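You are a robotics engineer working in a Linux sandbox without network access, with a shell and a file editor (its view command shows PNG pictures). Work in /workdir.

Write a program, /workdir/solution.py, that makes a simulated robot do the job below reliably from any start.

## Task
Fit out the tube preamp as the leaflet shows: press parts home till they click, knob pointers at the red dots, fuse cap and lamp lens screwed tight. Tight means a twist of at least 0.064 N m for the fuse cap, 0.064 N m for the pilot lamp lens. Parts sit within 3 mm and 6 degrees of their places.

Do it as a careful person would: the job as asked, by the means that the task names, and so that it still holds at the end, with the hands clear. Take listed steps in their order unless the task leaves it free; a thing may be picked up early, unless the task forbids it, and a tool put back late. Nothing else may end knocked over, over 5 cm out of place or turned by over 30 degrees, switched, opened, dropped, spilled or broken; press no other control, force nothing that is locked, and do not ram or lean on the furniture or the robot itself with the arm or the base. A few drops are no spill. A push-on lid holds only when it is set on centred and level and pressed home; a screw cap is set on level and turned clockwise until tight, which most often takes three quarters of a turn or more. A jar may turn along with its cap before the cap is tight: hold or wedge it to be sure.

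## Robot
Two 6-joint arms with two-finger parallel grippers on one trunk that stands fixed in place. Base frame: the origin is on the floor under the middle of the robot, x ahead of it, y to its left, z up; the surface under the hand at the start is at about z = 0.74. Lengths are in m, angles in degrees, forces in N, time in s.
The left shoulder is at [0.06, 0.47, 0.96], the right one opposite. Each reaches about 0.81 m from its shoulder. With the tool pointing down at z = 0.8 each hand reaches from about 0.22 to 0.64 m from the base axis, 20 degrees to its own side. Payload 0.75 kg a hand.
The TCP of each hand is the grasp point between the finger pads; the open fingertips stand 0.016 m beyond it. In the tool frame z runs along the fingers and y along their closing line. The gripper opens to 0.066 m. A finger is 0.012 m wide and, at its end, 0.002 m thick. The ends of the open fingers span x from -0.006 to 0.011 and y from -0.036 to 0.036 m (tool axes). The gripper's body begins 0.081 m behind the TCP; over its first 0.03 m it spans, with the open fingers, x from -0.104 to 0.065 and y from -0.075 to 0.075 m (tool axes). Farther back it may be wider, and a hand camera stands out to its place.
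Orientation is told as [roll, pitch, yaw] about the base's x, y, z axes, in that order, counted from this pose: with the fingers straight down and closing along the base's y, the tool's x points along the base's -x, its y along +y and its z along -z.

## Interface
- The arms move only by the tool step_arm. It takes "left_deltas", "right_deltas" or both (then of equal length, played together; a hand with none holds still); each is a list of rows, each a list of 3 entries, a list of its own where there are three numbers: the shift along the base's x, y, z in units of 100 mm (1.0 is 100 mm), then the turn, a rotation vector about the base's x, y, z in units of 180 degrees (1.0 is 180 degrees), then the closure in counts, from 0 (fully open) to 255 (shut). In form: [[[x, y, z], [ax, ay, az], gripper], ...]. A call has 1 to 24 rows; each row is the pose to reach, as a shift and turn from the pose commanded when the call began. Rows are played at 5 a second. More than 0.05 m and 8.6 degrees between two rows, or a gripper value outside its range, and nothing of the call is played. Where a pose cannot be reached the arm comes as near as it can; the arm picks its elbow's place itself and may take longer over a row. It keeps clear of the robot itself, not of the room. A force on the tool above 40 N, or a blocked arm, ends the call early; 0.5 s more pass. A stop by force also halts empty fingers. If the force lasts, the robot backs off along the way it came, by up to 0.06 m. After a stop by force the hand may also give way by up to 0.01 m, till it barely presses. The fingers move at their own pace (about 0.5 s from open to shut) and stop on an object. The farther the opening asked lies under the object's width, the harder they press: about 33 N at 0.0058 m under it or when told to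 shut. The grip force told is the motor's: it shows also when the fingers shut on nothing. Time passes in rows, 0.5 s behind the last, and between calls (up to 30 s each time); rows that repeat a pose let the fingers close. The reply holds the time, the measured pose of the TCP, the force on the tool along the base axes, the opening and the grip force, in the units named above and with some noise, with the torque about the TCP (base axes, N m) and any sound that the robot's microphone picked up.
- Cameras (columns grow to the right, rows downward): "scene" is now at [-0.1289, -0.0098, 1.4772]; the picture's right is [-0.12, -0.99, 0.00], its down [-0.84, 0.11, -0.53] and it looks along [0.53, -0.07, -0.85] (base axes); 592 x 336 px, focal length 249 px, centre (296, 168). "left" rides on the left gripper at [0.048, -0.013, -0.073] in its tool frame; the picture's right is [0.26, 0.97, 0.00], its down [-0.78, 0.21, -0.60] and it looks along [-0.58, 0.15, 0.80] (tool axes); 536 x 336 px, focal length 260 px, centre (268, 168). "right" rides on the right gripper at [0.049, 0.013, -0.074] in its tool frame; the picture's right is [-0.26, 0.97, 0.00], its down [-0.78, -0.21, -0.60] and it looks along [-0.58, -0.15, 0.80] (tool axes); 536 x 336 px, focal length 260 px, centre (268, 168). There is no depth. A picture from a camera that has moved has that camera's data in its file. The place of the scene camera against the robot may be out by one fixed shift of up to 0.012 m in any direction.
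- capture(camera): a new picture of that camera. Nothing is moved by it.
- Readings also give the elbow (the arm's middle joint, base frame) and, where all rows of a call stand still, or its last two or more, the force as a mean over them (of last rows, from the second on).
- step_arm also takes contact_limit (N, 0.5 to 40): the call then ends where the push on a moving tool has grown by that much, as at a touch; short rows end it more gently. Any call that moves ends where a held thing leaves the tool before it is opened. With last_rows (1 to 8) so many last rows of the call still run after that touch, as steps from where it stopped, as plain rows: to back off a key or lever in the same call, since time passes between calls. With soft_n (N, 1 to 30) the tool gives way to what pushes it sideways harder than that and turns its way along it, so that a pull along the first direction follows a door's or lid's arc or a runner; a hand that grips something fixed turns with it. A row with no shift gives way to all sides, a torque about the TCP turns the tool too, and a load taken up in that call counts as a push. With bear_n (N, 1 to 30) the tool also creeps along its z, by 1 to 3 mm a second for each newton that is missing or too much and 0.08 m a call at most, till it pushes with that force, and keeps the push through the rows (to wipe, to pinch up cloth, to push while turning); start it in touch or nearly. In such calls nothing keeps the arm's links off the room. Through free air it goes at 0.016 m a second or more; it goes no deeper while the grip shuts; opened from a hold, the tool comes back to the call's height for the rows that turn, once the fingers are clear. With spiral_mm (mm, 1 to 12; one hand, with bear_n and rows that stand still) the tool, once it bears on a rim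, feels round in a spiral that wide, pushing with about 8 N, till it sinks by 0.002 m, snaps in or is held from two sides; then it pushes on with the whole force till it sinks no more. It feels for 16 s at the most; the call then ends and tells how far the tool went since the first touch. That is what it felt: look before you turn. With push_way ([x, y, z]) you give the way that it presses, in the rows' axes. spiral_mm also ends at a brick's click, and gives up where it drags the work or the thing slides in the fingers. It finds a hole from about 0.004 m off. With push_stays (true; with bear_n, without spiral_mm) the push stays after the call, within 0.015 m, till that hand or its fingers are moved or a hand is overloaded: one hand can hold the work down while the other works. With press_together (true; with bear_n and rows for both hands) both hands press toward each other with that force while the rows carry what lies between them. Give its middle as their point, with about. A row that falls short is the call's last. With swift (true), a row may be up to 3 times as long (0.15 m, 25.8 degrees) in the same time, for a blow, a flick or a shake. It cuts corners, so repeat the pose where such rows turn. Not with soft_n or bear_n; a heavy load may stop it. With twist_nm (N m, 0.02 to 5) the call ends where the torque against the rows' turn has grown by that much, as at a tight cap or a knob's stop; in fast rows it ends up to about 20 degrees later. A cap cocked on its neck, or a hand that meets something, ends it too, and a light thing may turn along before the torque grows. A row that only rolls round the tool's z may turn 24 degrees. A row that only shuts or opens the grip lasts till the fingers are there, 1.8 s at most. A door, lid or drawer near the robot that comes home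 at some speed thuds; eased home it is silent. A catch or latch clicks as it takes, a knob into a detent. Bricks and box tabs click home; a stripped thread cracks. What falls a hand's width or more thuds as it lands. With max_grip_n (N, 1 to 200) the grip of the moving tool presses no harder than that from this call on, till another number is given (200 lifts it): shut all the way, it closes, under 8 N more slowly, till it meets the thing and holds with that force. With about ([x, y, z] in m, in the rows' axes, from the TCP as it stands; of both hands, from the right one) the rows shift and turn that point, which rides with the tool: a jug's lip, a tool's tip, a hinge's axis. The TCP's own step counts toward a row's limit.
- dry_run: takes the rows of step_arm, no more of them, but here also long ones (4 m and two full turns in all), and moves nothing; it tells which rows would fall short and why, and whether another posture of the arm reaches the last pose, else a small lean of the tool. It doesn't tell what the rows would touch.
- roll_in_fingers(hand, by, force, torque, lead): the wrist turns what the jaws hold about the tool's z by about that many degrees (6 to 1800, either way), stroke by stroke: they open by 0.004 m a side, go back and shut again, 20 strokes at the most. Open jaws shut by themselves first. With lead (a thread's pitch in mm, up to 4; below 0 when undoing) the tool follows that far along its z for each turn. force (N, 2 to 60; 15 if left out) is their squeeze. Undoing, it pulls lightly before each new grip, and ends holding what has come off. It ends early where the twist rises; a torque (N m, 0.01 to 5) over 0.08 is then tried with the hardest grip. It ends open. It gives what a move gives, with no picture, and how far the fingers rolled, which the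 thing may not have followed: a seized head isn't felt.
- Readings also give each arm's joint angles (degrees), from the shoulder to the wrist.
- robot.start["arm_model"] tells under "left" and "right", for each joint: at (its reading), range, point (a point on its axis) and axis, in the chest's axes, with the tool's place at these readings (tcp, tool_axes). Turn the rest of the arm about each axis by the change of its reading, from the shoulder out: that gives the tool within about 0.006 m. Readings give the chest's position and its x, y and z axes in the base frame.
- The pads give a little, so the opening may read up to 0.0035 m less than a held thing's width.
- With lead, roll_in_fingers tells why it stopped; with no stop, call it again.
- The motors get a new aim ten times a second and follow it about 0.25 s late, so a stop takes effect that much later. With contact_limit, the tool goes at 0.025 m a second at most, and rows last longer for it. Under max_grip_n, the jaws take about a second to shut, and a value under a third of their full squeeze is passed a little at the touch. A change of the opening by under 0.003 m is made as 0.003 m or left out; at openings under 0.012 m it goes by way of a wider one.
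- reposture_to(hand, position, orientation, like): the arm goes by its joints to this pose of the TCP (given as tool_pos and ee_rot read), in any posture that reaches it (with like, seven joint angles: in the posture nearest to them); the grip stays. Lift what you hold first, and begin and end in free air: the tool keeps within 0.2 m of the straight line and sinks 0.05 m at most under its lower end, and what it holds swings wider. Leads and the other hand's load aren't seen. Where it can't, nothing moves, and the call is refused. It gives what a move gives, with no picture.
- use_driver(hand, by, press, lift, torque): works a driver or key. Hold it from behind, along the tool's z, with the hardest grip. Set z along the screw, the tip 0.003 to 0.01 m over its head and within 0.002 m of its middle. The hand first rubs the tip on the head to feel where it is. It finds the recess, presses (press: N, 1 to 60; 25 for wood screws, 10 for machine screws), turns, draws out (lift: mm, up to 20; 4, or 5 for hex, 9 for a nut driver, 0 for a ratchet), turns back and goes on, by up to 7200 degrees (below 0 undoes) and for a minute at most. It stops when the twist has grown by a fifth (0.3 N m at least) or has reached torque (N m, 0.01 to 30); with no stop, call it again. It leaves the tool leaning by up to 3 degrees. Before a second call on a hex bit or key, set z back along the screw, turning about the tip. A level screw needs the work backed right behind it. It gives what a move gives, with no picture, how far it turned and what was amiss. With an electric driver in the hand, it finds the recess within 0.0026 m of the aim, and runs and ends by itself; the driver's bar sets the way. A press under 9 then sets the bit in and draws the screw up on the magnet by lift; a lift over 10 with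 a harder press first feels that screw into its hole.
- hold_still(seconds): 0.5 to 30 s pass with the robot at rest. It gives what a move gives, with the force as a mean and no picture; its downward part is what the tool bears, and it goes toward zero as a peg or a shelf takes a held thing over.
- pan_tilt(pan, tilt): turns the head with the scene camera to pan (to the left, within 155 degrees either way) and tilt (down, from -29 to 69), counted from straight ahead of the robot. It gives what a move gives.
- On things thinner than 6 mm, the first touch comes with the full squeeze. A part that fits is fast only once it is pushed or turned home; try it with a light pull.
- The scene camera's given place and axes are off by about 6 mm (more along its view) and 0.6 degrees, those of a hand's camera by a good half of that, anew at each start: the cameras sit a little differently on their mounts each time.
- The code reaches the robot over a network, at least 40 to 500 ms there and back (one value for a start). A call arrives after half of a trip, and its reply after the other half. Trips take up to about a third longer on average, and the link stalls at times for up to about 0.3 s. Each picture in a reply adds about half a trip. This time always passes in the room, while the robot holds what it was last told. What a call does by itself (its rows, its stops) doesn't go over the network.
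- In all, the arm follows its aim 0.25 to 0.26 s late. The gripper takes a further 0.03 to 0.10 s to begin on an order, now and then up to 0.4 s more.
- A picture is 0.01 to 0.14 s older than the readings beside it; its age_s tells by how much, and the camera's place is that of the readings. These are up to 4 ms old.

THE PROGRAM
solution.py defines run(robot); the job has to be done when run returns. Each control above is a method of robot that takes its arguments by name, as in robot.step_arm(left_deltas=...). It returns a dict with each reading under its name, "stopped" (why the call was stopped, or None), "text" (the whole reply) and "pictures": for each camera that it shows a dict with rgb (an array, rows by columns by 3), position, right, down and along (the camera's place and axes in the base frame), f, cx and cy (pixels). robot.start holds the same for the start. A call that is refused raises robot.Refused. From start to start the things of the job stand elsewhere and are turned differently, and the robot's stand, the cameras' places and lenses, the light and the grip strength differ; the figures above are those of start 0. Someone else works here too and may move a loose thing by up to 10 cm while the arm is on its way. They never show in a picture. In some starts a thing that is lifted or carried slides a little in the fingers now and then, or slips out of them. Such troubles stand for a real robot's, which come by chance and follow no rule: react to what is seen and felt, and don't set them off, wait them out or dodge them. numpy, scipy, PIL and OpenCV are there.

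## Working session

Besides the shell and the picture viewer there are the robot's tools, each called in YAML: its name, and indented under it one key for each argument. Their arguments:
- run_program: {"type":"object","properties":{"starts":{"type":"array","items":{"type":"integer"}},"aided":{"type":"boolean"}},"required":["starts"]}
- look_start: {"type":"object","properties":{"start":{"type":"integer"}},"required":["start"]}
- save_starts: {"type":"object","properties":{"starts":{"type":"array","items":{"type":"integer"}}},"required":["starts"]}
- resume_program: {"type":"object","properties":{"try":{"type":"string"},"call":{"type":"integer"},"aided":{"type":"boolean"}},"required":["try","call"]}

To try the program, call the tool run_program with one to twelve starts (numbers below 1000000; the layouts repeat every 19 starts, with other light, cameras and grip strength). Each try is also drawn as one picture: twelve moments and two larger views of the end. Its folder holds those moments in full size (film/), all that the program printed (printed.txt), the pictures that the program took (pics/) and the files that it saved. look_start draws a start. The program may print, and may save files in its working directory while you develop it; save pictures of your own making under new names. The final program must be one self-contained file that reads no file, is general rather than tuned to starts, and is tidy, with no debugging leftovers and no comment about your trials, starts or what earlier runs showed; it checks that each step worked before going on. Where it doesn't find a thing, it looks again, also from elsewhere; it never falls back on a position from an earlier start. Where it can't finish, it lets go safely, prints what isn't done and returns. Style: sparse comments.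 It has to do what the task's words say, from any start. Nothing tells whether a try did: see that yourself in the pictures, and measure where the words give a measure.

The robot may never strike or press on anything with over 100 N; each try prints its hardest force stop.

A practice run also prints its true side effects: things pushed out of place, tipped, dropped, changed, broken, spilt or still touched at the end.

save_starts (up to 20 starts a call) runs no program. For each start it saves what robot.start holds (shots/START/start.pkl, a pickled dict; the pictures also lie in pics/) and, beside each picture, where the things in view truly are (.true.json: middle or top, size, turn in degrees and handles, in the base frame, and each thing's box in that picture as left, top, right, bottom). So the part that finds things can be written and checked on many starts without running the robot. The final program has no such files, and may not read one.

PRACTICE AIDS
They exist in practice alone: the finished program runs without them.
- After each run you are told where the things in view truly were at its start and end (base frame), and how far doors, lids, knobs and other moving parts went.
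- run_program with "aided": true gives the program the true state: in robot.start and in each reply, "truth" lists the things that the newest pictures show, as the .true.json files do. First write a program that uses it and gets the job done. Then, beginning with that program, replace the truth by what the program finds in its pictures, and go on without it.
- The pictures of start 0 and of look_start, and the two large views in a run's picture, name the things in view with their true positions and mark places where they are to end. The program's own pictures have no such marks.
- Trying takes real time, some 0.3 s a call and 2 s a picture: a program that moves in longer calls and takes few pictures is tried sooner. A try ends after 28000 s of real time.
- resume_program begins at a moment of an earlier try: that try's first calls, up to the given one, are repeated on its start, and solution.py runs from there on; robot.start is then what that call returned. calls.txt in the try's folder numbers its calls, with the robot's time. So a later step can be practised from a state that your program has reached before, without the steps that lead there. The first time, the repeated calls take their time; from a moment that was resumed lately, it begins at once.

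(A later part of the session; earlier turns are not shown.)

```bash
cd /workdir && cat src/a_base.py src/b_see.py
```

```text
"""Fits out the tube preamp with two arms, guided by the hand cameras."""
from collections import namedtuple
from functools import cache
from itertools import combinations, count, permutations, product

import cv2
import numpy as np
from scipy.spatial.transform import Rotation

MM = 0.001
DEG = np.pi / 180
UP = np.array([0.0, 0.0, 1.0])
TOOL_DOWN = np.diag([-1.0, 1.0, -1.0])
# Heights that a part can stand at, from the top of the chassis: table, mat, the rack's holes, the rack, that top.
TABLE, MAT, HOLES, RACK, PLATE = MM * np.array([-62, -50, -43, -36, 0])


class Trouble(Exception):
    """The job cannot go on."""


class Mishap(Trouble):
    """A step went wrong and can be tried again."""


# ---------------------------------------------------------------- geometry

def pose(R=None, p=(0, 0, 0)):
    T = np.eye(4)
    if R is not None:
        T[:3, :3] = R
    T[:3, 3] = p
    return T


def inv(T):
    return pose(T[:3, :3].T, -T[:3, :3].T @ T[:3, 3])


def rot(v):
    return cv2.Rodrigues(np.asarray(v, float))[0]


def rotvec(R):
    return Rotation.from_matrix(R[:3, :3]).as_rotvec()


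def screw(v):
    return pose(rot(v[3:6]), v[:3])


def screws(V):
    T = np.tile(np.eye(4), (len(V), 1, 1))
    T[:, :3, :3], T[:, :3, 3] = Rotation.from_rotvec(V[:, 3:]).as_matrix(), V[:, :3]
    return T


def unscrew(T):
    return np.r_[T[:3, 3], rotvec(T)]


def apply(T, X):
    return np.asarray(X) @ T[:3, :3].T + T[:3, 3]


def norm(v):
    return np.linalg.norm(v, axis=-1)


def unit(v):
    return v / np.maximum(norm(v), 1e-12)[..., None]


def raised(T, dz):
    return pose(T[:3, :3], T[:3, 3] + UP * dz)


def leaning(heading, tilt, roll=0.0):
    """Tool axes with the fingers leaning from straight down toward a heading (degrees)."""
    return Rotation.from_euler('ZYZ', [heading, -tilt, roll], degrees=True).as_matrix() @ TOOL_DOWN


def blend(A, B, t):
    return pose(rot(t * rotvec(B @ inv(A))) @ A[:3, :3], A[:3, 3] + t * (B[:3, 3] - A[:3, 3]))


def turn_between(a, b):
    axis = np.cross(a, b)
    return rot(unit(axis) * np.arctan2(norm(axis), a @ b))


def adjust(misfit, doubt, x=None, soft=1.0, rounds=8):
    """Robust least squares for x, which is expected within doubt of zero. Gives x and its information."""
    doubt = np.asarray(doubt, float)
    u = np.zeros(len(doubt)) if x is None else x / doubt
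    for _ in range(rounds):
        error = misfit(u * doubt)
        J = np.array([misfit((u + step) * doubt) - error for step in 1e-4 * np.eye(len(u))]).T / 1e-4
        weighted = J.T / (1 + (error / soft) ** 2)
        information = weighted @ J + np.eye(len(u))
        step = np.linalg.solve(information, -weighted @ error - u)
        u = u + step
        if step @ information @ step < 0.01:
            break
    return u * doubt, information / np.outer(doubt, doubt)


class Chain:
    """Kinematics of one arm."""
    JOINTS = [0, 1, 3, 4, 5, 6]

    def __init__(self, start, side):
        model = start['arm_model'][side]
        chest = pose(np.array(start['chest axes']).T, start['chest position'])
        self.zero = np.radians(model['at'])[self.JOINTS]
        self.limits = np.radians(model['range'])[self.JOINTS] + [DEG, -DEG]
        self.limits[2, 0] = 20 * DEG
        self.points = apply(chest, np.array(model['point'])[self.JOINTS])
        self.axes = unit(np.array(model['axis'])[self.JOINTS] @ chest[:3, :3].T)
        axes = Rotation.from_matrix(np.array(model['tool_axes']).T).as_matrix()
        self.tool = chest @ pose(axes, model['tcp'])

    def forward(self, q, jacobian=False):
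        T, points, axes = np.eye(4), [], []
        for point, axis, angle in zip(self.points, self.axes, q - self.zero):
            points.append(T[:3, :3] @ point + T[:3, 3])
            axes.append(T[:3, :3] @ axis)
            R = rot(axis * angle)
            T = T @ pose(R, point - R @ point)
        T = T @ self.tool
        if not jacobian:
            return T
        return T, np.vstack([np.cross(axes, T[:3, 3] - np.array(points)).T, np.array(axes).T])

    def inverse(self, goal, q, limited=True):
        for _ in range(40):
            T, J = self.forward(q, True)
            error = np.r_[goal[:3, 3] - T[:3, 3], rotvec(goal @ inv(T))]
            if np.abs(error).max() < 2e-6:
                return q
            step = np.linalg.solve(J.T @ J + 1e-6 * np.eye(6), J.T @ error)
            q = q + step * min(1.0, 0.35 / np.abs(step).max())
            if limited:
                q = np.clip(q, *self.limits.T)
        return None


# ---------------------------------------------------------------- pictures

class Shot:
    """A picture with the pose of its camera in the frame of the chassis."""

    def __init__(self, picture, camera):
        self.rgb = np.asarray(picture['rgb'], np.float32)
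        self.focal = picture['f']
        self.centre = np.array([picture['cx'], picture['cy']]) - 0.5
        self.size = np.array(self.rgb.shape[1::-1])
        self.camera = camera
        self.free = np.ones(self.rgb.shape[:2], np.float32)
        self.blurs = {}

    def project(self, X, camera=None):
        camera = self.camera if camera is None else camera
        Y = (X - camera[:3, 3]) @ camera[:3, :3]
        return Y[..., :2] / np.maximum(Y[..., 2:], MM) * self.focal + self.centre

    def ground(self, uv, z=0.0):
        rays = np.c_[(uv - self.centre) / self.focal, np.ones(len(uv))] @ self.camera[:3, :3].T
        return self.camera[:3, 3] + rays * (z - self.camera[2, 3]) / np.minimum(rays[:, 2:], -1e-3)

    def blurred(self, sigma):
        if sigma not in self.blurs:
            self.blurs[sigma] = cv2.GaussianBlur(self.rgb, (0, 0), sigma)
        return self.blurs[sigma]

    def grain(self, sigma):
        """Direction of the edges at each pixel, with and without their sense, nearly free of their contrast."""
        if ('grain', sigma) not in self.blurs:
            light = np.log(self.blurred(0.7) + 20)
            slope = cv2.Sobel(light, -1, 1, 0, scale=1 / 8) + 1j * cv2.Sobel(light, -1, 0, 1, scale=1 / 8)
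            slope = np.take_along_axis(slope, abs(slope).argmax(2)[..., None], 2)
            way = slope / (abs(slope) + 1e-6)
            grain = np.dstack([way, way ** 2]) * abs(slope) / (abs(slope) + 0.04) * self.free[..., None]
            grain = np.float32(np.dstack([grain.real, grain.imag]))
            self.blurs['grain', sigma] = cv2.GaussianBlur(grain, (0, 0), sigma)
        return self.blurs['grain', sigma]

    def sample(self, uv, image=None, how=cv2.INTER_CUBIC):
        image = self.rgb if image is None else image
        flat = uv.reshape(-1, 2).astype(np.float32)
        grid = np.resize(flat, (len(flat) // 256 + 1, 256, 2))
        values = cv2.remap(image, grid, None, how, borderMode=cv2.BORDER_REPLICATE)
        return values.reshape(-1, *image.shape[2:])[:len(flat)].reshape(uv.shape[:-1] + image.shape[2:])

    def shows(self, uv, margin=1.0):
        inside = ((uv > margin) & (uv < self.size - 1 - margin)).all(-1)
        return inside & (self.sample(uv, self.free, cv2.INTER_NEAREST) > 0)


def camera_pose(picture):
    axes = np.c_[picture['right'], picture['down'], picture['along']]
    return pose(Rotation.from_matrix(axes).as_matrix(), picture['position'])


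# The chassis frame has its origin in the middle of the top plate, x away from the robot.
# Printed marks as x, y and half sizes: four red dots, the dial ticks, then the words.
SHAFTS = (128, 78, 20, -30)
MARKS = MM * np.array(
    [(-40.5, y, 2.8, 2.8) for y in SHAFTS]
    + [(-62 + 20 * np.cos(a * DEG), y + 20 * np.sin(a * DEG), 1.1, 1.1)
       for y in SHAFTS for a in (45, 90, 135, -45, -90, -135)]
    + [(35.29, 116.87, 2.7, 14), (35.29, 51.98, 2.7, 14), (35.35, -21.41, 2.5, 17.1),
       (-19.86, 128.59, 2.9, 4.9), (-19.84, 78.42, 2.9, 4.9), (-19.67, 28.13, 2.9, 4.9),
       (-19.82, -21.88, 2.9, 4.9), (-85.42, 129.05, 2.9, 13.2), (-85.62, 79.77, 2.9, 16.4),
       (-85.35, 20.88, 2.9, 13.1), (-85.6, -28.8, 2.9, 16.4), (-85.09, -83.21, 2.9, 14.7),
       (-85.52, -129.98, 2.9, 16.9)])
MARK_POINTS = np.c_[MARKS[:, :2], np.zeros(len(MARKS))]
DOTS = 28


def mark_centre(shot, camera, mark):
    """Where the ink of a printed mark is centred in the picture, if it stands free."""
    middle = np.r_[mark[:2], 0]
    if np.abs(shot.project(middle, camera) / shot.size - 0.5).max() > 0.5:
        return None
    pixel = norm(middle - camera[:3, 3]) / shot.focal
    pad, step = max(2.2 * MM, 3 * pixel), min(0.6 * pixel, 0.4 * MM)
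    x, y = np.meshgrid(*[np.linspace(-h - pad, h + pad, int(2 * (h + pad) / step) + 1) for h in mark[2:]])
    X = np.stack([x, y, 0 * x], -1) + middle
    uv = shot.project(X, camera)
    if np.abs(uv / (shot.size - 1) - 0.5).max() > 0.5:
        return None
    green = shot.sample(uv, shot.blurred(0.5))[..., 1]
    border = np.ones(green.shape, bool)
    border[1:-1, 1:-1] = False
    plane = np.stack([0 * x + 1, x, y], -1)
    paint = plane @ np.linalg.lstsq(plane[border], green[border], rcond=None)[0]
    if paint.min() < 70:
        return None
    ink = 1 - green / paint
    if ink.max() < 0.11 or np.abs(ink[border]).max() > 0.3 * ink.max() + 0.02:
        return None
    weight = np.maximum(ink - 0.15 * ink.max() - 0.015, 0)
    centre = (X * weight[..., None]).sum((0, 1)) / weight.sum()
    spread = np.sqrt(((X - centre) ** 2 * weight[..., None]).sum((0, 1)) / weight.sum())
    return shot.project(centre, camera) if spread[1] > 0.45 * mark[3] - 0.5 * MM else None


def fit_camera(shot, camera, X, uv, doubt, soft=2.0):
    """Camera pose that brings X onto uv, and its information matrix."""
    v, information = adjust(lambda v: (shot.project(X, shot.camera @ screw(v)) - uv).ravel() / 0.25,
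                            np.repeat(doubt, 3), unscrew(inv(shot.camera) @ camera), soft)
    return shot.camera @ screw(v), information


def match_marks(shot, camera, doubt):
    """Which marks agree with the refined camera pose, that pose, and its information."""
    for soft in (8, 2):
        centres = [mark_centre(shot, camera, mark) for mark in MARKS]
        seen = np.array([k for k, centre in enumerate(centres) if centre is not None])
        if not len(seen):
            return seen, camera, None
        uv = np.array([centres[k] for k in seen])
        camera, information = fit_camera(shot, camera, MARK_POINTS[seen], uv, doubt, soft)
    return seen[norm(shot.project(MARK_POINTS[seen], camera) - uv) < 0.7], camera, information


def correct_camera(shot):
    """The camera pose as the marks show it, where it is known within a few millimetres; or None."""
    best, found = 2, None
    for way in (0, 1, -1, 1j, -1j, 1 + 1j, 1 - 1j, -1 + 1j, -1 - 1j):
        guess = pose(None, 2.2 * MM * np.array([way.real, way.imag, 0])) @ shot.camera
        seen, camera, _ = match_marks(shot, guess, (1.0 * MM, 0.3 * DEG))
        worth = len(seen) + 2 * (seen >= DOTS).sum()
        if worth > best:
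            best, found = worth, camera
        if best > 5:
            break
    return found


def find_marks(shot):
    """As match_marks, for a camera whose pose is known only roughly."""
    doubt = (0.02, 0.15)
    paint = cv2.morphologyEx(shot.blurred(0.5), cv2.MORPH_CLOSE, np.ones((21, 21), np.uint8))
    ink = 1 - shot.blurred(0.5) / np.maximum(paint, 1)
    blobs, labels, stats, uv = cv2.connectedComponentsWithStats(np.uint8((ink[..., 1] > 0.17) & (paint[..., 1] > 100)))
    r, g = (np.bincount(labels.ravel(), ink[..., k].ravel(), blobs) for k in range(2))
    small = stats[:, 2:4].max(1) < 24
    uv, red = uv[small], ((r < 0.65 * g) & (stats[:, 4] > 6))[small]
    spots = shot.ground(uv)[:, :2] @ [1, 1j]
    dots = MARKS[:DOTS, :2] @ [1, 1j]
    unlike = (np.arange(DOTS) < 4)[:, None] != red
    guesses = []
    for i, j in permutations(np.nonzero(red & (abs(spots) < 0.3))[0], 2):
        for a, c in combinations(range(4), 2):
            k = (spots[i] - spots[j]) / (dots[a] - dots[c])
            if 0.7 < abs(k) < 1.4 and abs(np.angle(k)) < 0.4:
                gaps = abs((spots[i] + k * (dots - dots[a]))[:, None] - spots) + unlike
                votes = np.maximum(0, 1 - (gaps.min(1) / (7 * MM)) ** 2).sum()
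                guesses.append((votes, gaps.argmin(1), gaps.min(1) < 6 * MM))
    found = [match_marks(shot, shot.camera, doubt)]
    for _, nearest, good in sorted(guesses, key=lambda guess: -guess[0])[:5]:
        camera = shot.camera
        for soft, tolerance in ((200, 8), (12, 5), (6, 3), (3, 1.5)):
            if good.sum() >= 5:
                camera, _ = fit_camera(shot, camera, MARK_POINTS[:DOTS][good], uv[nearest[good]], doubt, soft)
                gaps = norm(shot.project(MARK_POINTS[:DOTS], camera)[:, None] - uv) + 99 * unlike
                nearest, good = gaps.argmin(1), gaps.min(1) < tolerance
        found.append(match_marks(shot, camera, doubt))
    return max(found, key=lambda match: len(match[0]))


def find_chassis(picture, height):
    """Rough pose of the chassis in the base frame, from its mint top and cream panel."""
    shot, cell = Shot(picture, camera_pose(picture)), 4 * MM
    xs, ys = np.arange(0.15, 0.95, cell), np.arange(-0.55, 0.55, cell)
    x, y = np.meshgrid(xs, ys, indexing='ij')
    r, g, b = np.moveaxis(shot.sample(shot.project(np.stack([x, y, 0 * x + height], -1))), -1, 0)
    plan = np.dstack([np.minimum(g, 1.25 * b) / 200, np.clip(4 * (g - r) / (g + 40), -0.6, 0.6)])
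    x, y = np.meshgrid(np.arange(-35, 36) * cell, np.arange(-50, 51) * cell, indexing='ij')
    best = (0.0, None)
    for yaw in np.radians(np.arange(-30, 31, 2)):
        u, v = (x * np.cos(yaw) + y * np.sin(yaw)) / MM, (y * np.cos(yaw) - x * np.sin(yaw)) / MM
        model = np.zeros(u.shape + (2,), np.float32) + np.float32([0.45, 0.0])
        model[(abs(u) < 95) & (abs(v) < 160)] = 0.8, 0.45
        model[(abs(u + 61) < 30) & (abs(v) < 156)] = 1.1, -0.05
        model[(abs(u - 62) < 38) & (abs(v + 110) < 40)] = 0.25, 0.0
        _, score, _, (j, i) = cv2.minMaxLoc(cv2.matchTemplate(np.float32(plan), model, cv2.TM_CCOEFF_NORMED))
        if score > best[0]:
            best = (score, pose(rot(UP * yaw), (xs[i + 35], ys[j + 50], height)))
    return best
```

```bash
cd /workdir && cat src/c_fit.py
```

```text
# ---------------------------------------------------------------- outlines of round things

class Shape:
    """The visible lines of a solid of revolution, in mm above its foot.

    Walls are (z0, r0, z1, r1); rims are (z, r, halves). Of a rim, 'n' is the near half; the far half is 'a' if it
    shows from above and 'b' if from below; 'o' is a near half that shows from above only.
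    """
    SAMPLES = 4

    def __init__(self, walls, rims):
        self.walls, self.rims = walls, rims

    def lines(self, eye):
        """Points and tangents, in short runs, and which runs are hidden, for each place of the camera."""
        reach, bearing, height = norm(eye[:, :2])[:, None], np.arctan2(eye[:, 1:2], eye[:, :1]), eye[:, 2:]
        points, tangents, hidden = [], [], []

        def add(angle, r, z, way, unseen=False):
            c, s = np.cos(angle), np.sin(angle)
            along, out, up = way
            points.append(np.stack(np.broadcast_arrays(r * c, r * s, z), -1))
            tangents.append(np.stack(np.broadcast_arrays(out * c - along * s, out * s + along * c, up + 0 * z), -1))
            hidden.append(np.broadcast_to(unseen, points[-1].shape[:2]))

        def spread(runs):
            return (np.arange(runs * self.SAMPLES) + 0.5) / (runs * self.SAMPLES)

        for z0, r0, z1, r1 in np.reshape(self.walls, (-1, 4)) * MM:
            slope, t = (r1 - r0) / (z1 - z0), spread(max(1, round(np.hypot(z1 - z0, r1 - r0) / (7 * MM))))
            half = np.arccos(np.clip((r0 + slope * (height - z0)) / reach, -1, 1))
            for side in (-1, 1):
                add(bearing + side * half, r0 + t * (r1 - r0), z0 + t * (z1 - z0), (0, slope, 1))
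        for z, r, halves in self.rims:
            half, t = np.arccos(np.clip(r * MM / reach, 0, 0.5)), 2 * spread(4) - 1
            for letter in halves:
                angles = 0.9 * half * t if letter in 'no' else np.pi + (np.pi - half) * t
                add(bearing + angles, r * MM, z * MM, (1, 0, 0), (letter != 'n') & ((height > z * MM) == (letter == 'b')))
        shape = (len(eye), -1, self.SAMPLES, 3)
        return (np.concatenate(points, 1).reshape(shape), np.concatenate(tangents, 1).reshape(shape),
                np.concatenate(hidden, 1)[:, ::self.SAMPLES])

    @cache
    def skin(self, step=0.4 * MM):
        """Points and normals all over a hull that lies a millimetre outside the solid."""
        corners = np.r_[np.reshape(self.walls, (-1, 2)), [rim[:2] for rim in self.rims]] + [0, 1]
        corners = np.r_[corners, [(corners[:, 0].min(), 0), (corners[:, 0].max() + 1, 0)]]
        hull, points, normals = cv2.convexHull(np.float32(corners))[:, 0] * MM, [], []
        for a, b in zip(hull, np.roll(hull, -1, 0)):
            up, out = unit(b - a)[::-1] * [1, -1]
            for z, r in np.linspace(a, b, int(norm(b - a) / step) + 1, endpoint=False):
                angles = np.linspace(0, 2 * np.pi, int(2 * np.pi * r / step), endpoint=False)
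                ring = np.c_[np.cos(angles), np.sin(angles), np.ones(len(angles))]
                points.append(ring * [r, r, z])
                normals.append(ring * [out, out, up])
        return np.concatenate(points), np.concatenate(normals)

    def drawn(self, shot, poses):
        """Own points, pixels and unit normals of the lines for each of the poses."""
        R, p = poses[:, :3, :3], poses[:, :3, 3]
        own, tangents, hidden = self.lines(np.einsum('hji,hj->hi', R, shot.camera[:3, 3] - p))
        turned = R.transpose(0, 2, 1)[:, None]
        X = own @ turned + p[:, None, None]
        uv = shot.project(X)
        way = unit(shot.project(X + 0.1 * MM * tangents @ turned) - uv)
        uv[hidden] = -shot.size
        return own, uv, way[..., ::-1] * [1, -1]


def outline_scores(shot, shape, poses, blur):
    """How well the picture's edges run along the lines (summed over runs), and how many runs are in view."""
    image, scores, counts = shot.blurred(blur), [], []
    for first in range(0, len(poses), 500):
        _, uv, normal = shape.drawn(shot, poses[first:first + 500])

        def change(way):
            ahead, behind = (shot.sample(uv + s * blur * way, image, cv2.INTER_LINEAR) for s in (1, -1))
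            return norm((ahead - behind).mean(2))

        across, along = change(normal), change(normal[..., ::-1] * [1, -1])
        seen = shot.shows(uv).all(2)
        scores.append((seen * (across - along) / (across + along + 12)).sum(1))
        counts.append(seen.sum(1))
    return np.concatenate(scores), np.concatenate(counts)


def nearest_edges(shot, uv, normal, reach):
    """For each run, the offset along its normal to the clearest edge nearby, and that edge's contrast."""
    steps = np.arange(-reach - 1, reach + 1.01, 0.25)
    profile = shot.sample(uv[:, :, None] + steps[:, None] * normal[:, :, None], shot.blurred(0.5)).mean(1)
    slope, steps = norm(profile[:, 4:] - profile[:, :-4]), steps[2:-2]
    peak = (slope[:, 1:-1] >= slope[:, :-2]) & (slope[:, 1:-1] > slope[:, 2:])
    merit = peak * slope[:, 1:-1] / (slope[:, 1:-1] + 30) * np.exp(-(steps[1:-1] / reach) ** 2)
    best = merit.argmax(1) + 1
    a, b, c = (slope[np.arange(len(best)), best + k] for k in (-1, 0, 1))
    shift = np.clip(0.5 * (a - c) / np.minimum(a - 2 * b + c, -1e-6), -1, 1)
    return steps[best] + 0.25 * shift, b * (merit.max(1) > 0) * shot.shows(uv).all(1)


class Kind:
    """A kind of part, with its sizes in mm.

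    Tints are (z, r, red, green, blue, gloss) on the side of the viewer; a glossy one takes on the table's colour.
    """

    def __init__(self, name, count, radius, height, grip, width, walls, rims, tints, cup=([], [])):
        self.name, self.count, self.tints = name, count, np.array(tints, float)
        self.radius, self.height, self.grip, self.width = MM * np.array([radius, height, grip, width])
        self.middle = pose(None, UP * self.height / 2)
        self.bare, self.shape = Shape(walls, rims), Shape(walls + cup[0], rims + cup[1])


TRANSFORMER = Kind('input transformer', 2, 18, 59, 31, 35, [(13, 17.6, 54, 17.6)],
                   [(59.2, 11.1, 'oa'), (8.4, 16.6, 'nb')],
                   [(25, 17, 37, 49, 74, 0), (45, 17, 39, 55, 88, 0), (59, 5, 200, 194, 188, 0),
                    (58.5, 14.5, 57, 81, 135, 0)])
RECTIFIER = Kind('rectifier', 1, 16, 82, 44, 28.5,
                 [(8, 15.5, 26, 15.5), (30, 14.6, 66, 14.6), (70, 14.1, 75, 13.1), (75, 12.4, 80, 8.1)],
                 [(7.9, 15.5, 'nb'), (28, 16, 'n'), (70.3, 14.8, 'n')],
                 [(15, 14, 44, 23, 12, 0), (22, 14, 49, 26, 14, 0), (40, 12, 73, 66, 60, 0), (55, 12, 53, 47, 42, 0)])
TUBE = Kind('small tube', 4, 10.5, 58, 27, 19.5,
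            [(12, 10.3, 43, 10.3), (17, 7, 38, 7.5), (45, 10.6, 49, 9.1), (54, 1.7, 58, 1.2)],
            [(44.9, 10.3, 'n'), (50.1, 9.1, 'n'), (9.2, 10.4, 'nb')],
            [(22, 7, 85, 72, 58, 0), (32, 7, 66, 55, 44, 0), (48, 8, 92, 76, 60, 0)])
SHIELD = Kind('tube shield', 4, 13, 63, 36, 24, [(14, 12.6, 60, 12.6)],
              [(63.1, 11.2, 'na'), (63, 5.2, 'oa'), (60.6, 12.7, 'n'), (0, 13.2, 'nb')],
              [(20, 12, 76, 80, 85, 1), (45, 12, 79, 80, 83, 1), (63, 8, 190, 185, 186, 0.3), (63, 1, 15, 14, 14, 0)])
FUSE = Kind('fuse', 1, 3.2, 32, 25, 5.3, [(11, 3.1, 32, 3.1)], [(31.9, 3, 'na'), (25.7, 3, 'n')],
            [(17, 3, 142, 133, 123, 0), (22, 3, 156, 146, 138, 0), (5, 9, 24, 27, 30, 0.2)],
            cup=([(1, 9, 9, 9.2)], [(10, 9.2, 'na'), (0, 8.8, 'n')]))
CAP = Kind('fuse cap', 1, 10.5, 24, 15, 19.7, [(1, 10.3, 22, 10.3)], [(23.7, 9.9, 'na'), (0.5, 10, 'nb')],
           [(5, 10, 17, 20, 23, 0.3), (16, 10, 20, 22, 24, 0.3), (24, 5, 58, 54, 54, 0), (24, 0, 61, 57, 57, 0)])
LENS = Kind('lamp lens', 1, 10.5, 21, 11, 19.2, [(12, 8.6, 16, 7.9), (16, 8.2, 20, 5.4)],
            [(0.3, 9.9, 'nb'), (12, 9.1, 'n'), (17.4, 7.6, 'a')],
            [(5, 10, 47, 54, 61, 0.9), (14, 8, 164, 95, 42, 0.2), (18, 5, 211, 130, 48, 0.3)])
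GAIN = Kind('gain knob', 2, 16, 19, 15, 26.4, [(4, 14.3, 18, 13.5)], [(18.8, 13.5, 'na'), (0.4, 15.7, 'nb')],
            [(6, 14, 12, 12, 14, 0.3), (13, 14, 14, 14, 16, 0.4), (18.8, 9, 45, 42, 42, 0)])
LEVEL = Kind('level knob', 2, 14, 19, 15, 24, [(4, 11.7, 18, 11.6)], [(19.1, 11.7, 'na'), (0.1, 13.8, 'nb')],
             [(6, 12, 97, 24, 22, 0.4), (13, 12, 96, 25, 23, 0.45), (19, 7, 188, 64, 58, 0)])
KINDS = [TRANSFORMER, RECTIFIER, TUBE, SHIELD, FUSE, CAP, LENS, GAIN, LEVEL]


def tint_scores(shot, kind, poses):
    """How well the picture's colours agree with the kind's (summed over tints), and how many are in view."""
    axis, way = poses[:, None, :3, 2], shot.camera[:3, 3] - poses[:, None, :3, 3]
    out = unit(way - axis * (way * axis).sum(2, keepdims=True))
    uv = shot.project(poses[:, None, :3, 3] + MM * (kind.tints[:, :1] * axis + kind.tints[:, 1:2] * out))
    tints = kind.tints[:, 2:5] + (poses[:, None, 2:3, 3] < TABLE + 6 * MM) * kind.tints[:, 5:] * [64, 28, 0]
    ratio = np.log((shot.sample(uv, shot.blurred(1.0), cv2.INTER_LINEAR) + 15) / (tints + 15))
    on_top = kind.tints[:, 0] * MM > kind.height - MM
    brighter = ratio.mean(2) - 0.6 * np.where(on_top, axis[..., 2] - 1, out[..., 2])
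    unlike = (brighter / 0.4) ** 2 + ratio.var(2) / 0.075 ** 2
    seen = shot.shows(uv) & (~on_top | ((way * axis).sum(2) > kind.height))
    return (seen / (1 + unlike)).sum(1), seen.sum(1)


def likeness(shots, kind, poses, blur=None):
    """From 0 to 1, how much each pose looks like the kind: by colour and, with a blur, by outline too."""
    total, seen = np.sum([tint_scores(shot, kind, poses) for shot in shots], 0)
    colour = total / (seen + 0.3 * len(kind.tints))
    if blur is None:
        return colour
    total, seen = np.sum([outline_scores(shot, kind.shape, poses, blur) for shot in shots], 0)
    return np.sqrt(colour * np.maximum(total, 0) / (seen + 5))


def shifted(T, shifts):
    poses = np.tile(T, (len(shifts), 1, 1))
    poses[:, :3, 3] += shifts
    return poses


def grid(half, step):
    """Level shifts within a square."""
    x, y = np.meshgrid(*[np.arange(-half, half + step / 2, step)] * 2)
    return np.c_[x.ravel(), y.ravel(), np.zeros(x.size)]


def fit_outline(shots, shape, T, doubt, reaches):
    """The shift from the pose T that lays the shape along the edges, and the share of its lines that agree."""
    shift, share = np.zeros(3), 0.0
    for reach in reaches:
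        seen = []
        for shot in shots:
            own, uv, normal = (a[0] for a in shape.drawn(shot, shifted(T, [shift])))
            offset, contrast = nearest_edges(shot, uv, normal, reach)
            pixel = norm(T[:3, 3] + shift - shot.camera[:3, 3]) / shot.focal
            shown = shot.shows(uv).all(1)
            seen.append((shot, apply(T, own[shown]), (uv + offset[:, None, None] * normal)[shown], normal[shown],
                         (contrast / (contrast + 15))[shown], np.hypot(0.35, 0.25 * MM / pixel)))

        def errors(v):
            return np.concatenate([((shot.project(X + v) - uv) * normal).sum(2).mean(1) / scatter
                                   for shot, X, uv, normal, _, scatter in seen])

        weight = np.concatenate([entry[4] for entry in seen])
        shift, _ = adjust(lambda v: errors(v) * weight, [doubt] * 3, shift, rounds=3)
        share = ((np.abs(errors(shift)) < 1.5) & (weight > 0.3)).sum() / (len(weight) + 3)
    return shift, share


def search(shots, kind, poses, most):
    """The likeliest distinct places of a kind among the poses, as (likeness, pose)."""
    poses = poses[np.argsort(-likeness(shots, kind, poses))[:400 * most]]
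    scores, found = likeness(shots, kind, poses, 2.0), []
    while len(found) < most and scores.max() > 0.2:
        rough = poses[scores.argmax()]
        scores[norm(poses[:, :3, 3] - rough[:3, 3]) < kind.radius + 8 * MM] = 0
        nearby = shifted(rough, grid(4 * MM, MM))
        finer = likeness(shots, kind, nearby, 1.2)
        found.append((finer.max(), nearby[finer.argmax()]))
    return sorted(found, key=lambda entry: -entry[0])


def upright(T):
    return T[2, 2] > np.cos(12 * DEG)


def tipped(heading, lean):
    """Axes of a part whose top leans toward a heading (degrees)."""
    return Rotation.from_euler('ZY', [heading, lean], degrees=True).as_matrix()


def bearings(T):
    """The heading and lean of a part's axis, in degrees."""
    x, y, z = T[:3, 2]
    return np.arctan2(y, x) / DEG, np.arctan2(np.hypot(x, y), z) / DEG


def jostled(kind, poses, size, many):
    """The poses and many more that are near them; some are turned end for end."""
    rng = np.random.default_rng(many)
    V = size * rng.normal(size=(many, 6)) * [MM, MM, MM, 3 * DEG, 3 * DEG, 0]
    V[::8, 3] += np.pi
    return np.r_[poses, rng.choice(poses, many) @ kind.middle @ screws(V) @ inv(kind.middle)]


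def search_dropped(shots, kind, spots, most):
    """As search, for a part that may stand, lie or lean at one of the spots."""
    poses = np.concatenate([shifted(pose(tipped(heading, lean)) @ inv(kind.middle), spots + UP * kind.radius)
                            for heading in range(0, 360, 30) for lean in (30, 90, 120)])
    for keep, blur, size in ((4000, None, 2.5), (1500, None, 0), (100, 2.5, 2)):
        poses = jostled(kind, poses[np.argsort(-likeness(shots, kind, poses, blur))[:keep * most]], size, 0)
    found = []
    return found


def with_pointer(shot, kind, T):
    """The pose of a knob, turned about its axis so that x runs along the white pointer, if that shows."""
    if kind not in (GAIN, LEVEL) or T[2, 2] < 0.7:
        return T
    angles, offsets = np.radians(np.arange(0, 360, 2.0)), MM * np.arange(-4, 4.01, 0.25)
    radii = np.linspace(2.5 * MM, kind.radius - 5.5 * MM, 7)

    def strip(angle):
        spots = np.exp(1j * angle)[..., None, None] * (radii[:, None] + 1j * offsets)
        uv = shot.project(apply(T, np.stack([spots.real, spots.imag, 0 * spots.real + kind.height], -1)))
        white = np.log(shot.sample(uv, shot.blurred(0.5))[..., 1] + 20)
        return white[..., 8:-8] - np.maximum(white[..., :-16], white[..., 16:])

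    ridges = np.sort(strip(angles), 1)[:, :5].mean(1)
    angle = angles[ridges.max(1).argmax()]
    if ridges.max() < 0.12:
        return T
    for _ in range(3):
        ridge = strip(angle)
        weight = np.maximum(ridge - 0.4 * ridge.max(1, keepdims=True), 0) + 1e-6
        middles = weight @ offsets[8:-8] / weight.sum(1)
        angle = angle + np.polyfit(radii, middles, 1, w=np.sqrt(weight.sum(1)))[0]
    return T @ pose(rot(UP * angle))


class Imprint:
    """How a part looks from near by, fixed to its surface so that it can be found again in the fingers."""
    COARSE, FINE = 2.5, 0.8

    def __init__(self, shot, kind, T):
        points, normals = kind.bare.skin()
        uv = shot.project(apply(T, points))
        facing = ((apply(inv(T), shot.camera[:3, 3]) - points) * normals).sum(1) > 0
        points, uv = (a[facing & shot.shows(uv)] for a in (points, uv))
        self.kind, self.spots = kind, {}
        for blur, cell in ((self.COARSE, 4), (self.FINE, 2)):
            spread = np.unique(np.round(uv / cell) @ [1, 1000], return_index=True)[1]
            grain = shot.sample(uv[spread], shot.grain(blur), cv2.INTER_LINEAR)
            best = np.argsort(-norm(grain))[:len(spread) // 2 + 50]
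            self.spots[blur] = points[spread[best]], grain[best]

    def scores(self, shot, poses, blur):
        (points, then), scores = self.spots[blur], []
        for T in np.array_split(poses, len(poses) // 200 + 1):
            uv = shot.project(points @ T[:, :3, :3].transpose(0, 2, 1) + T[:, None, :3, 3])
            now, seen = shot.sample(uv, shot.grain(blur), cv2.INTER_LINEAR), shot.shows(uv)
            both, old, new = ((seen * (a * b).sum(-1)).sum(1) for a, b in ((now, then), (then, then), (now, now)))
            scores.append(both / np.sqrt(old * new + 1e-3))
        return np.concatenate(scores)

    def track(self, shot, pad, held, touched):
        """Pose of the part against the pads. It may have slid along its axis or, after a touch, pivoted."""
        firm, margin = (1.5, 0.03) if touched else (3, 0.08)
        sight = unit(apply(inv(pad), shot.camera[:3, 3]) * [1, 0, 1])
        ways = np.array([np.r_[np.cross([0, 1, 0], sight) * MM, 0, 0, 0], np.r_[sight * 3 * MM, 0, 0, 0],
                         [0, 0, 0, 0, 3 * DEG, 0], [0, 0.7 * MM, 0, 0, 0, 0], [0, 0, 0, DEG, 0, 0]])

        def merit(steps, blur):
            V = steps @ ways
            cost = np.c_[V[:, :3] @ held[:3, :3] * [14 * firm, 14 * firm, 8], V[:, 3:] * [0.7, 0.25, 0] * firm]
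            poses = pad @ screws(V) @ held
            total, seen = outline_scores(shot, self.kind.bare, poses, 0.6 + 0.5 * blur)
            return self.scores(shot, poses, blur) + (self.kind is not FUSE) * total / (seen + 2) - norm(cost)

        steps = np.mgrid[-14:15, -4:5, -7:8, 0:1, 0:1].reshape(5, -1).T
        best = steps[merit(steps, self.COARSE).argmax()]
        around = np.r_[np.mgrid[-1:2, -1:2, -1:2, 0:1, 0:1].reshape(5, -1).T, np.eye(5)[3:], -np.eye(5)[3:]]
        for size in np.repeat([0.6, 0.3, 0.15, 0.08], 4):
            merits = merit(best + size * around, self.FINE)
            best = best + size * around[merits.argmax()]
        unmoved = merit(np.zeros((1, 5)), self.FINE)[0]
        REC['fit'] = merits.max(), unmoved  #dev
        return screw(best @ ways) @ held if merits.max() > unmoved + margin else held
```

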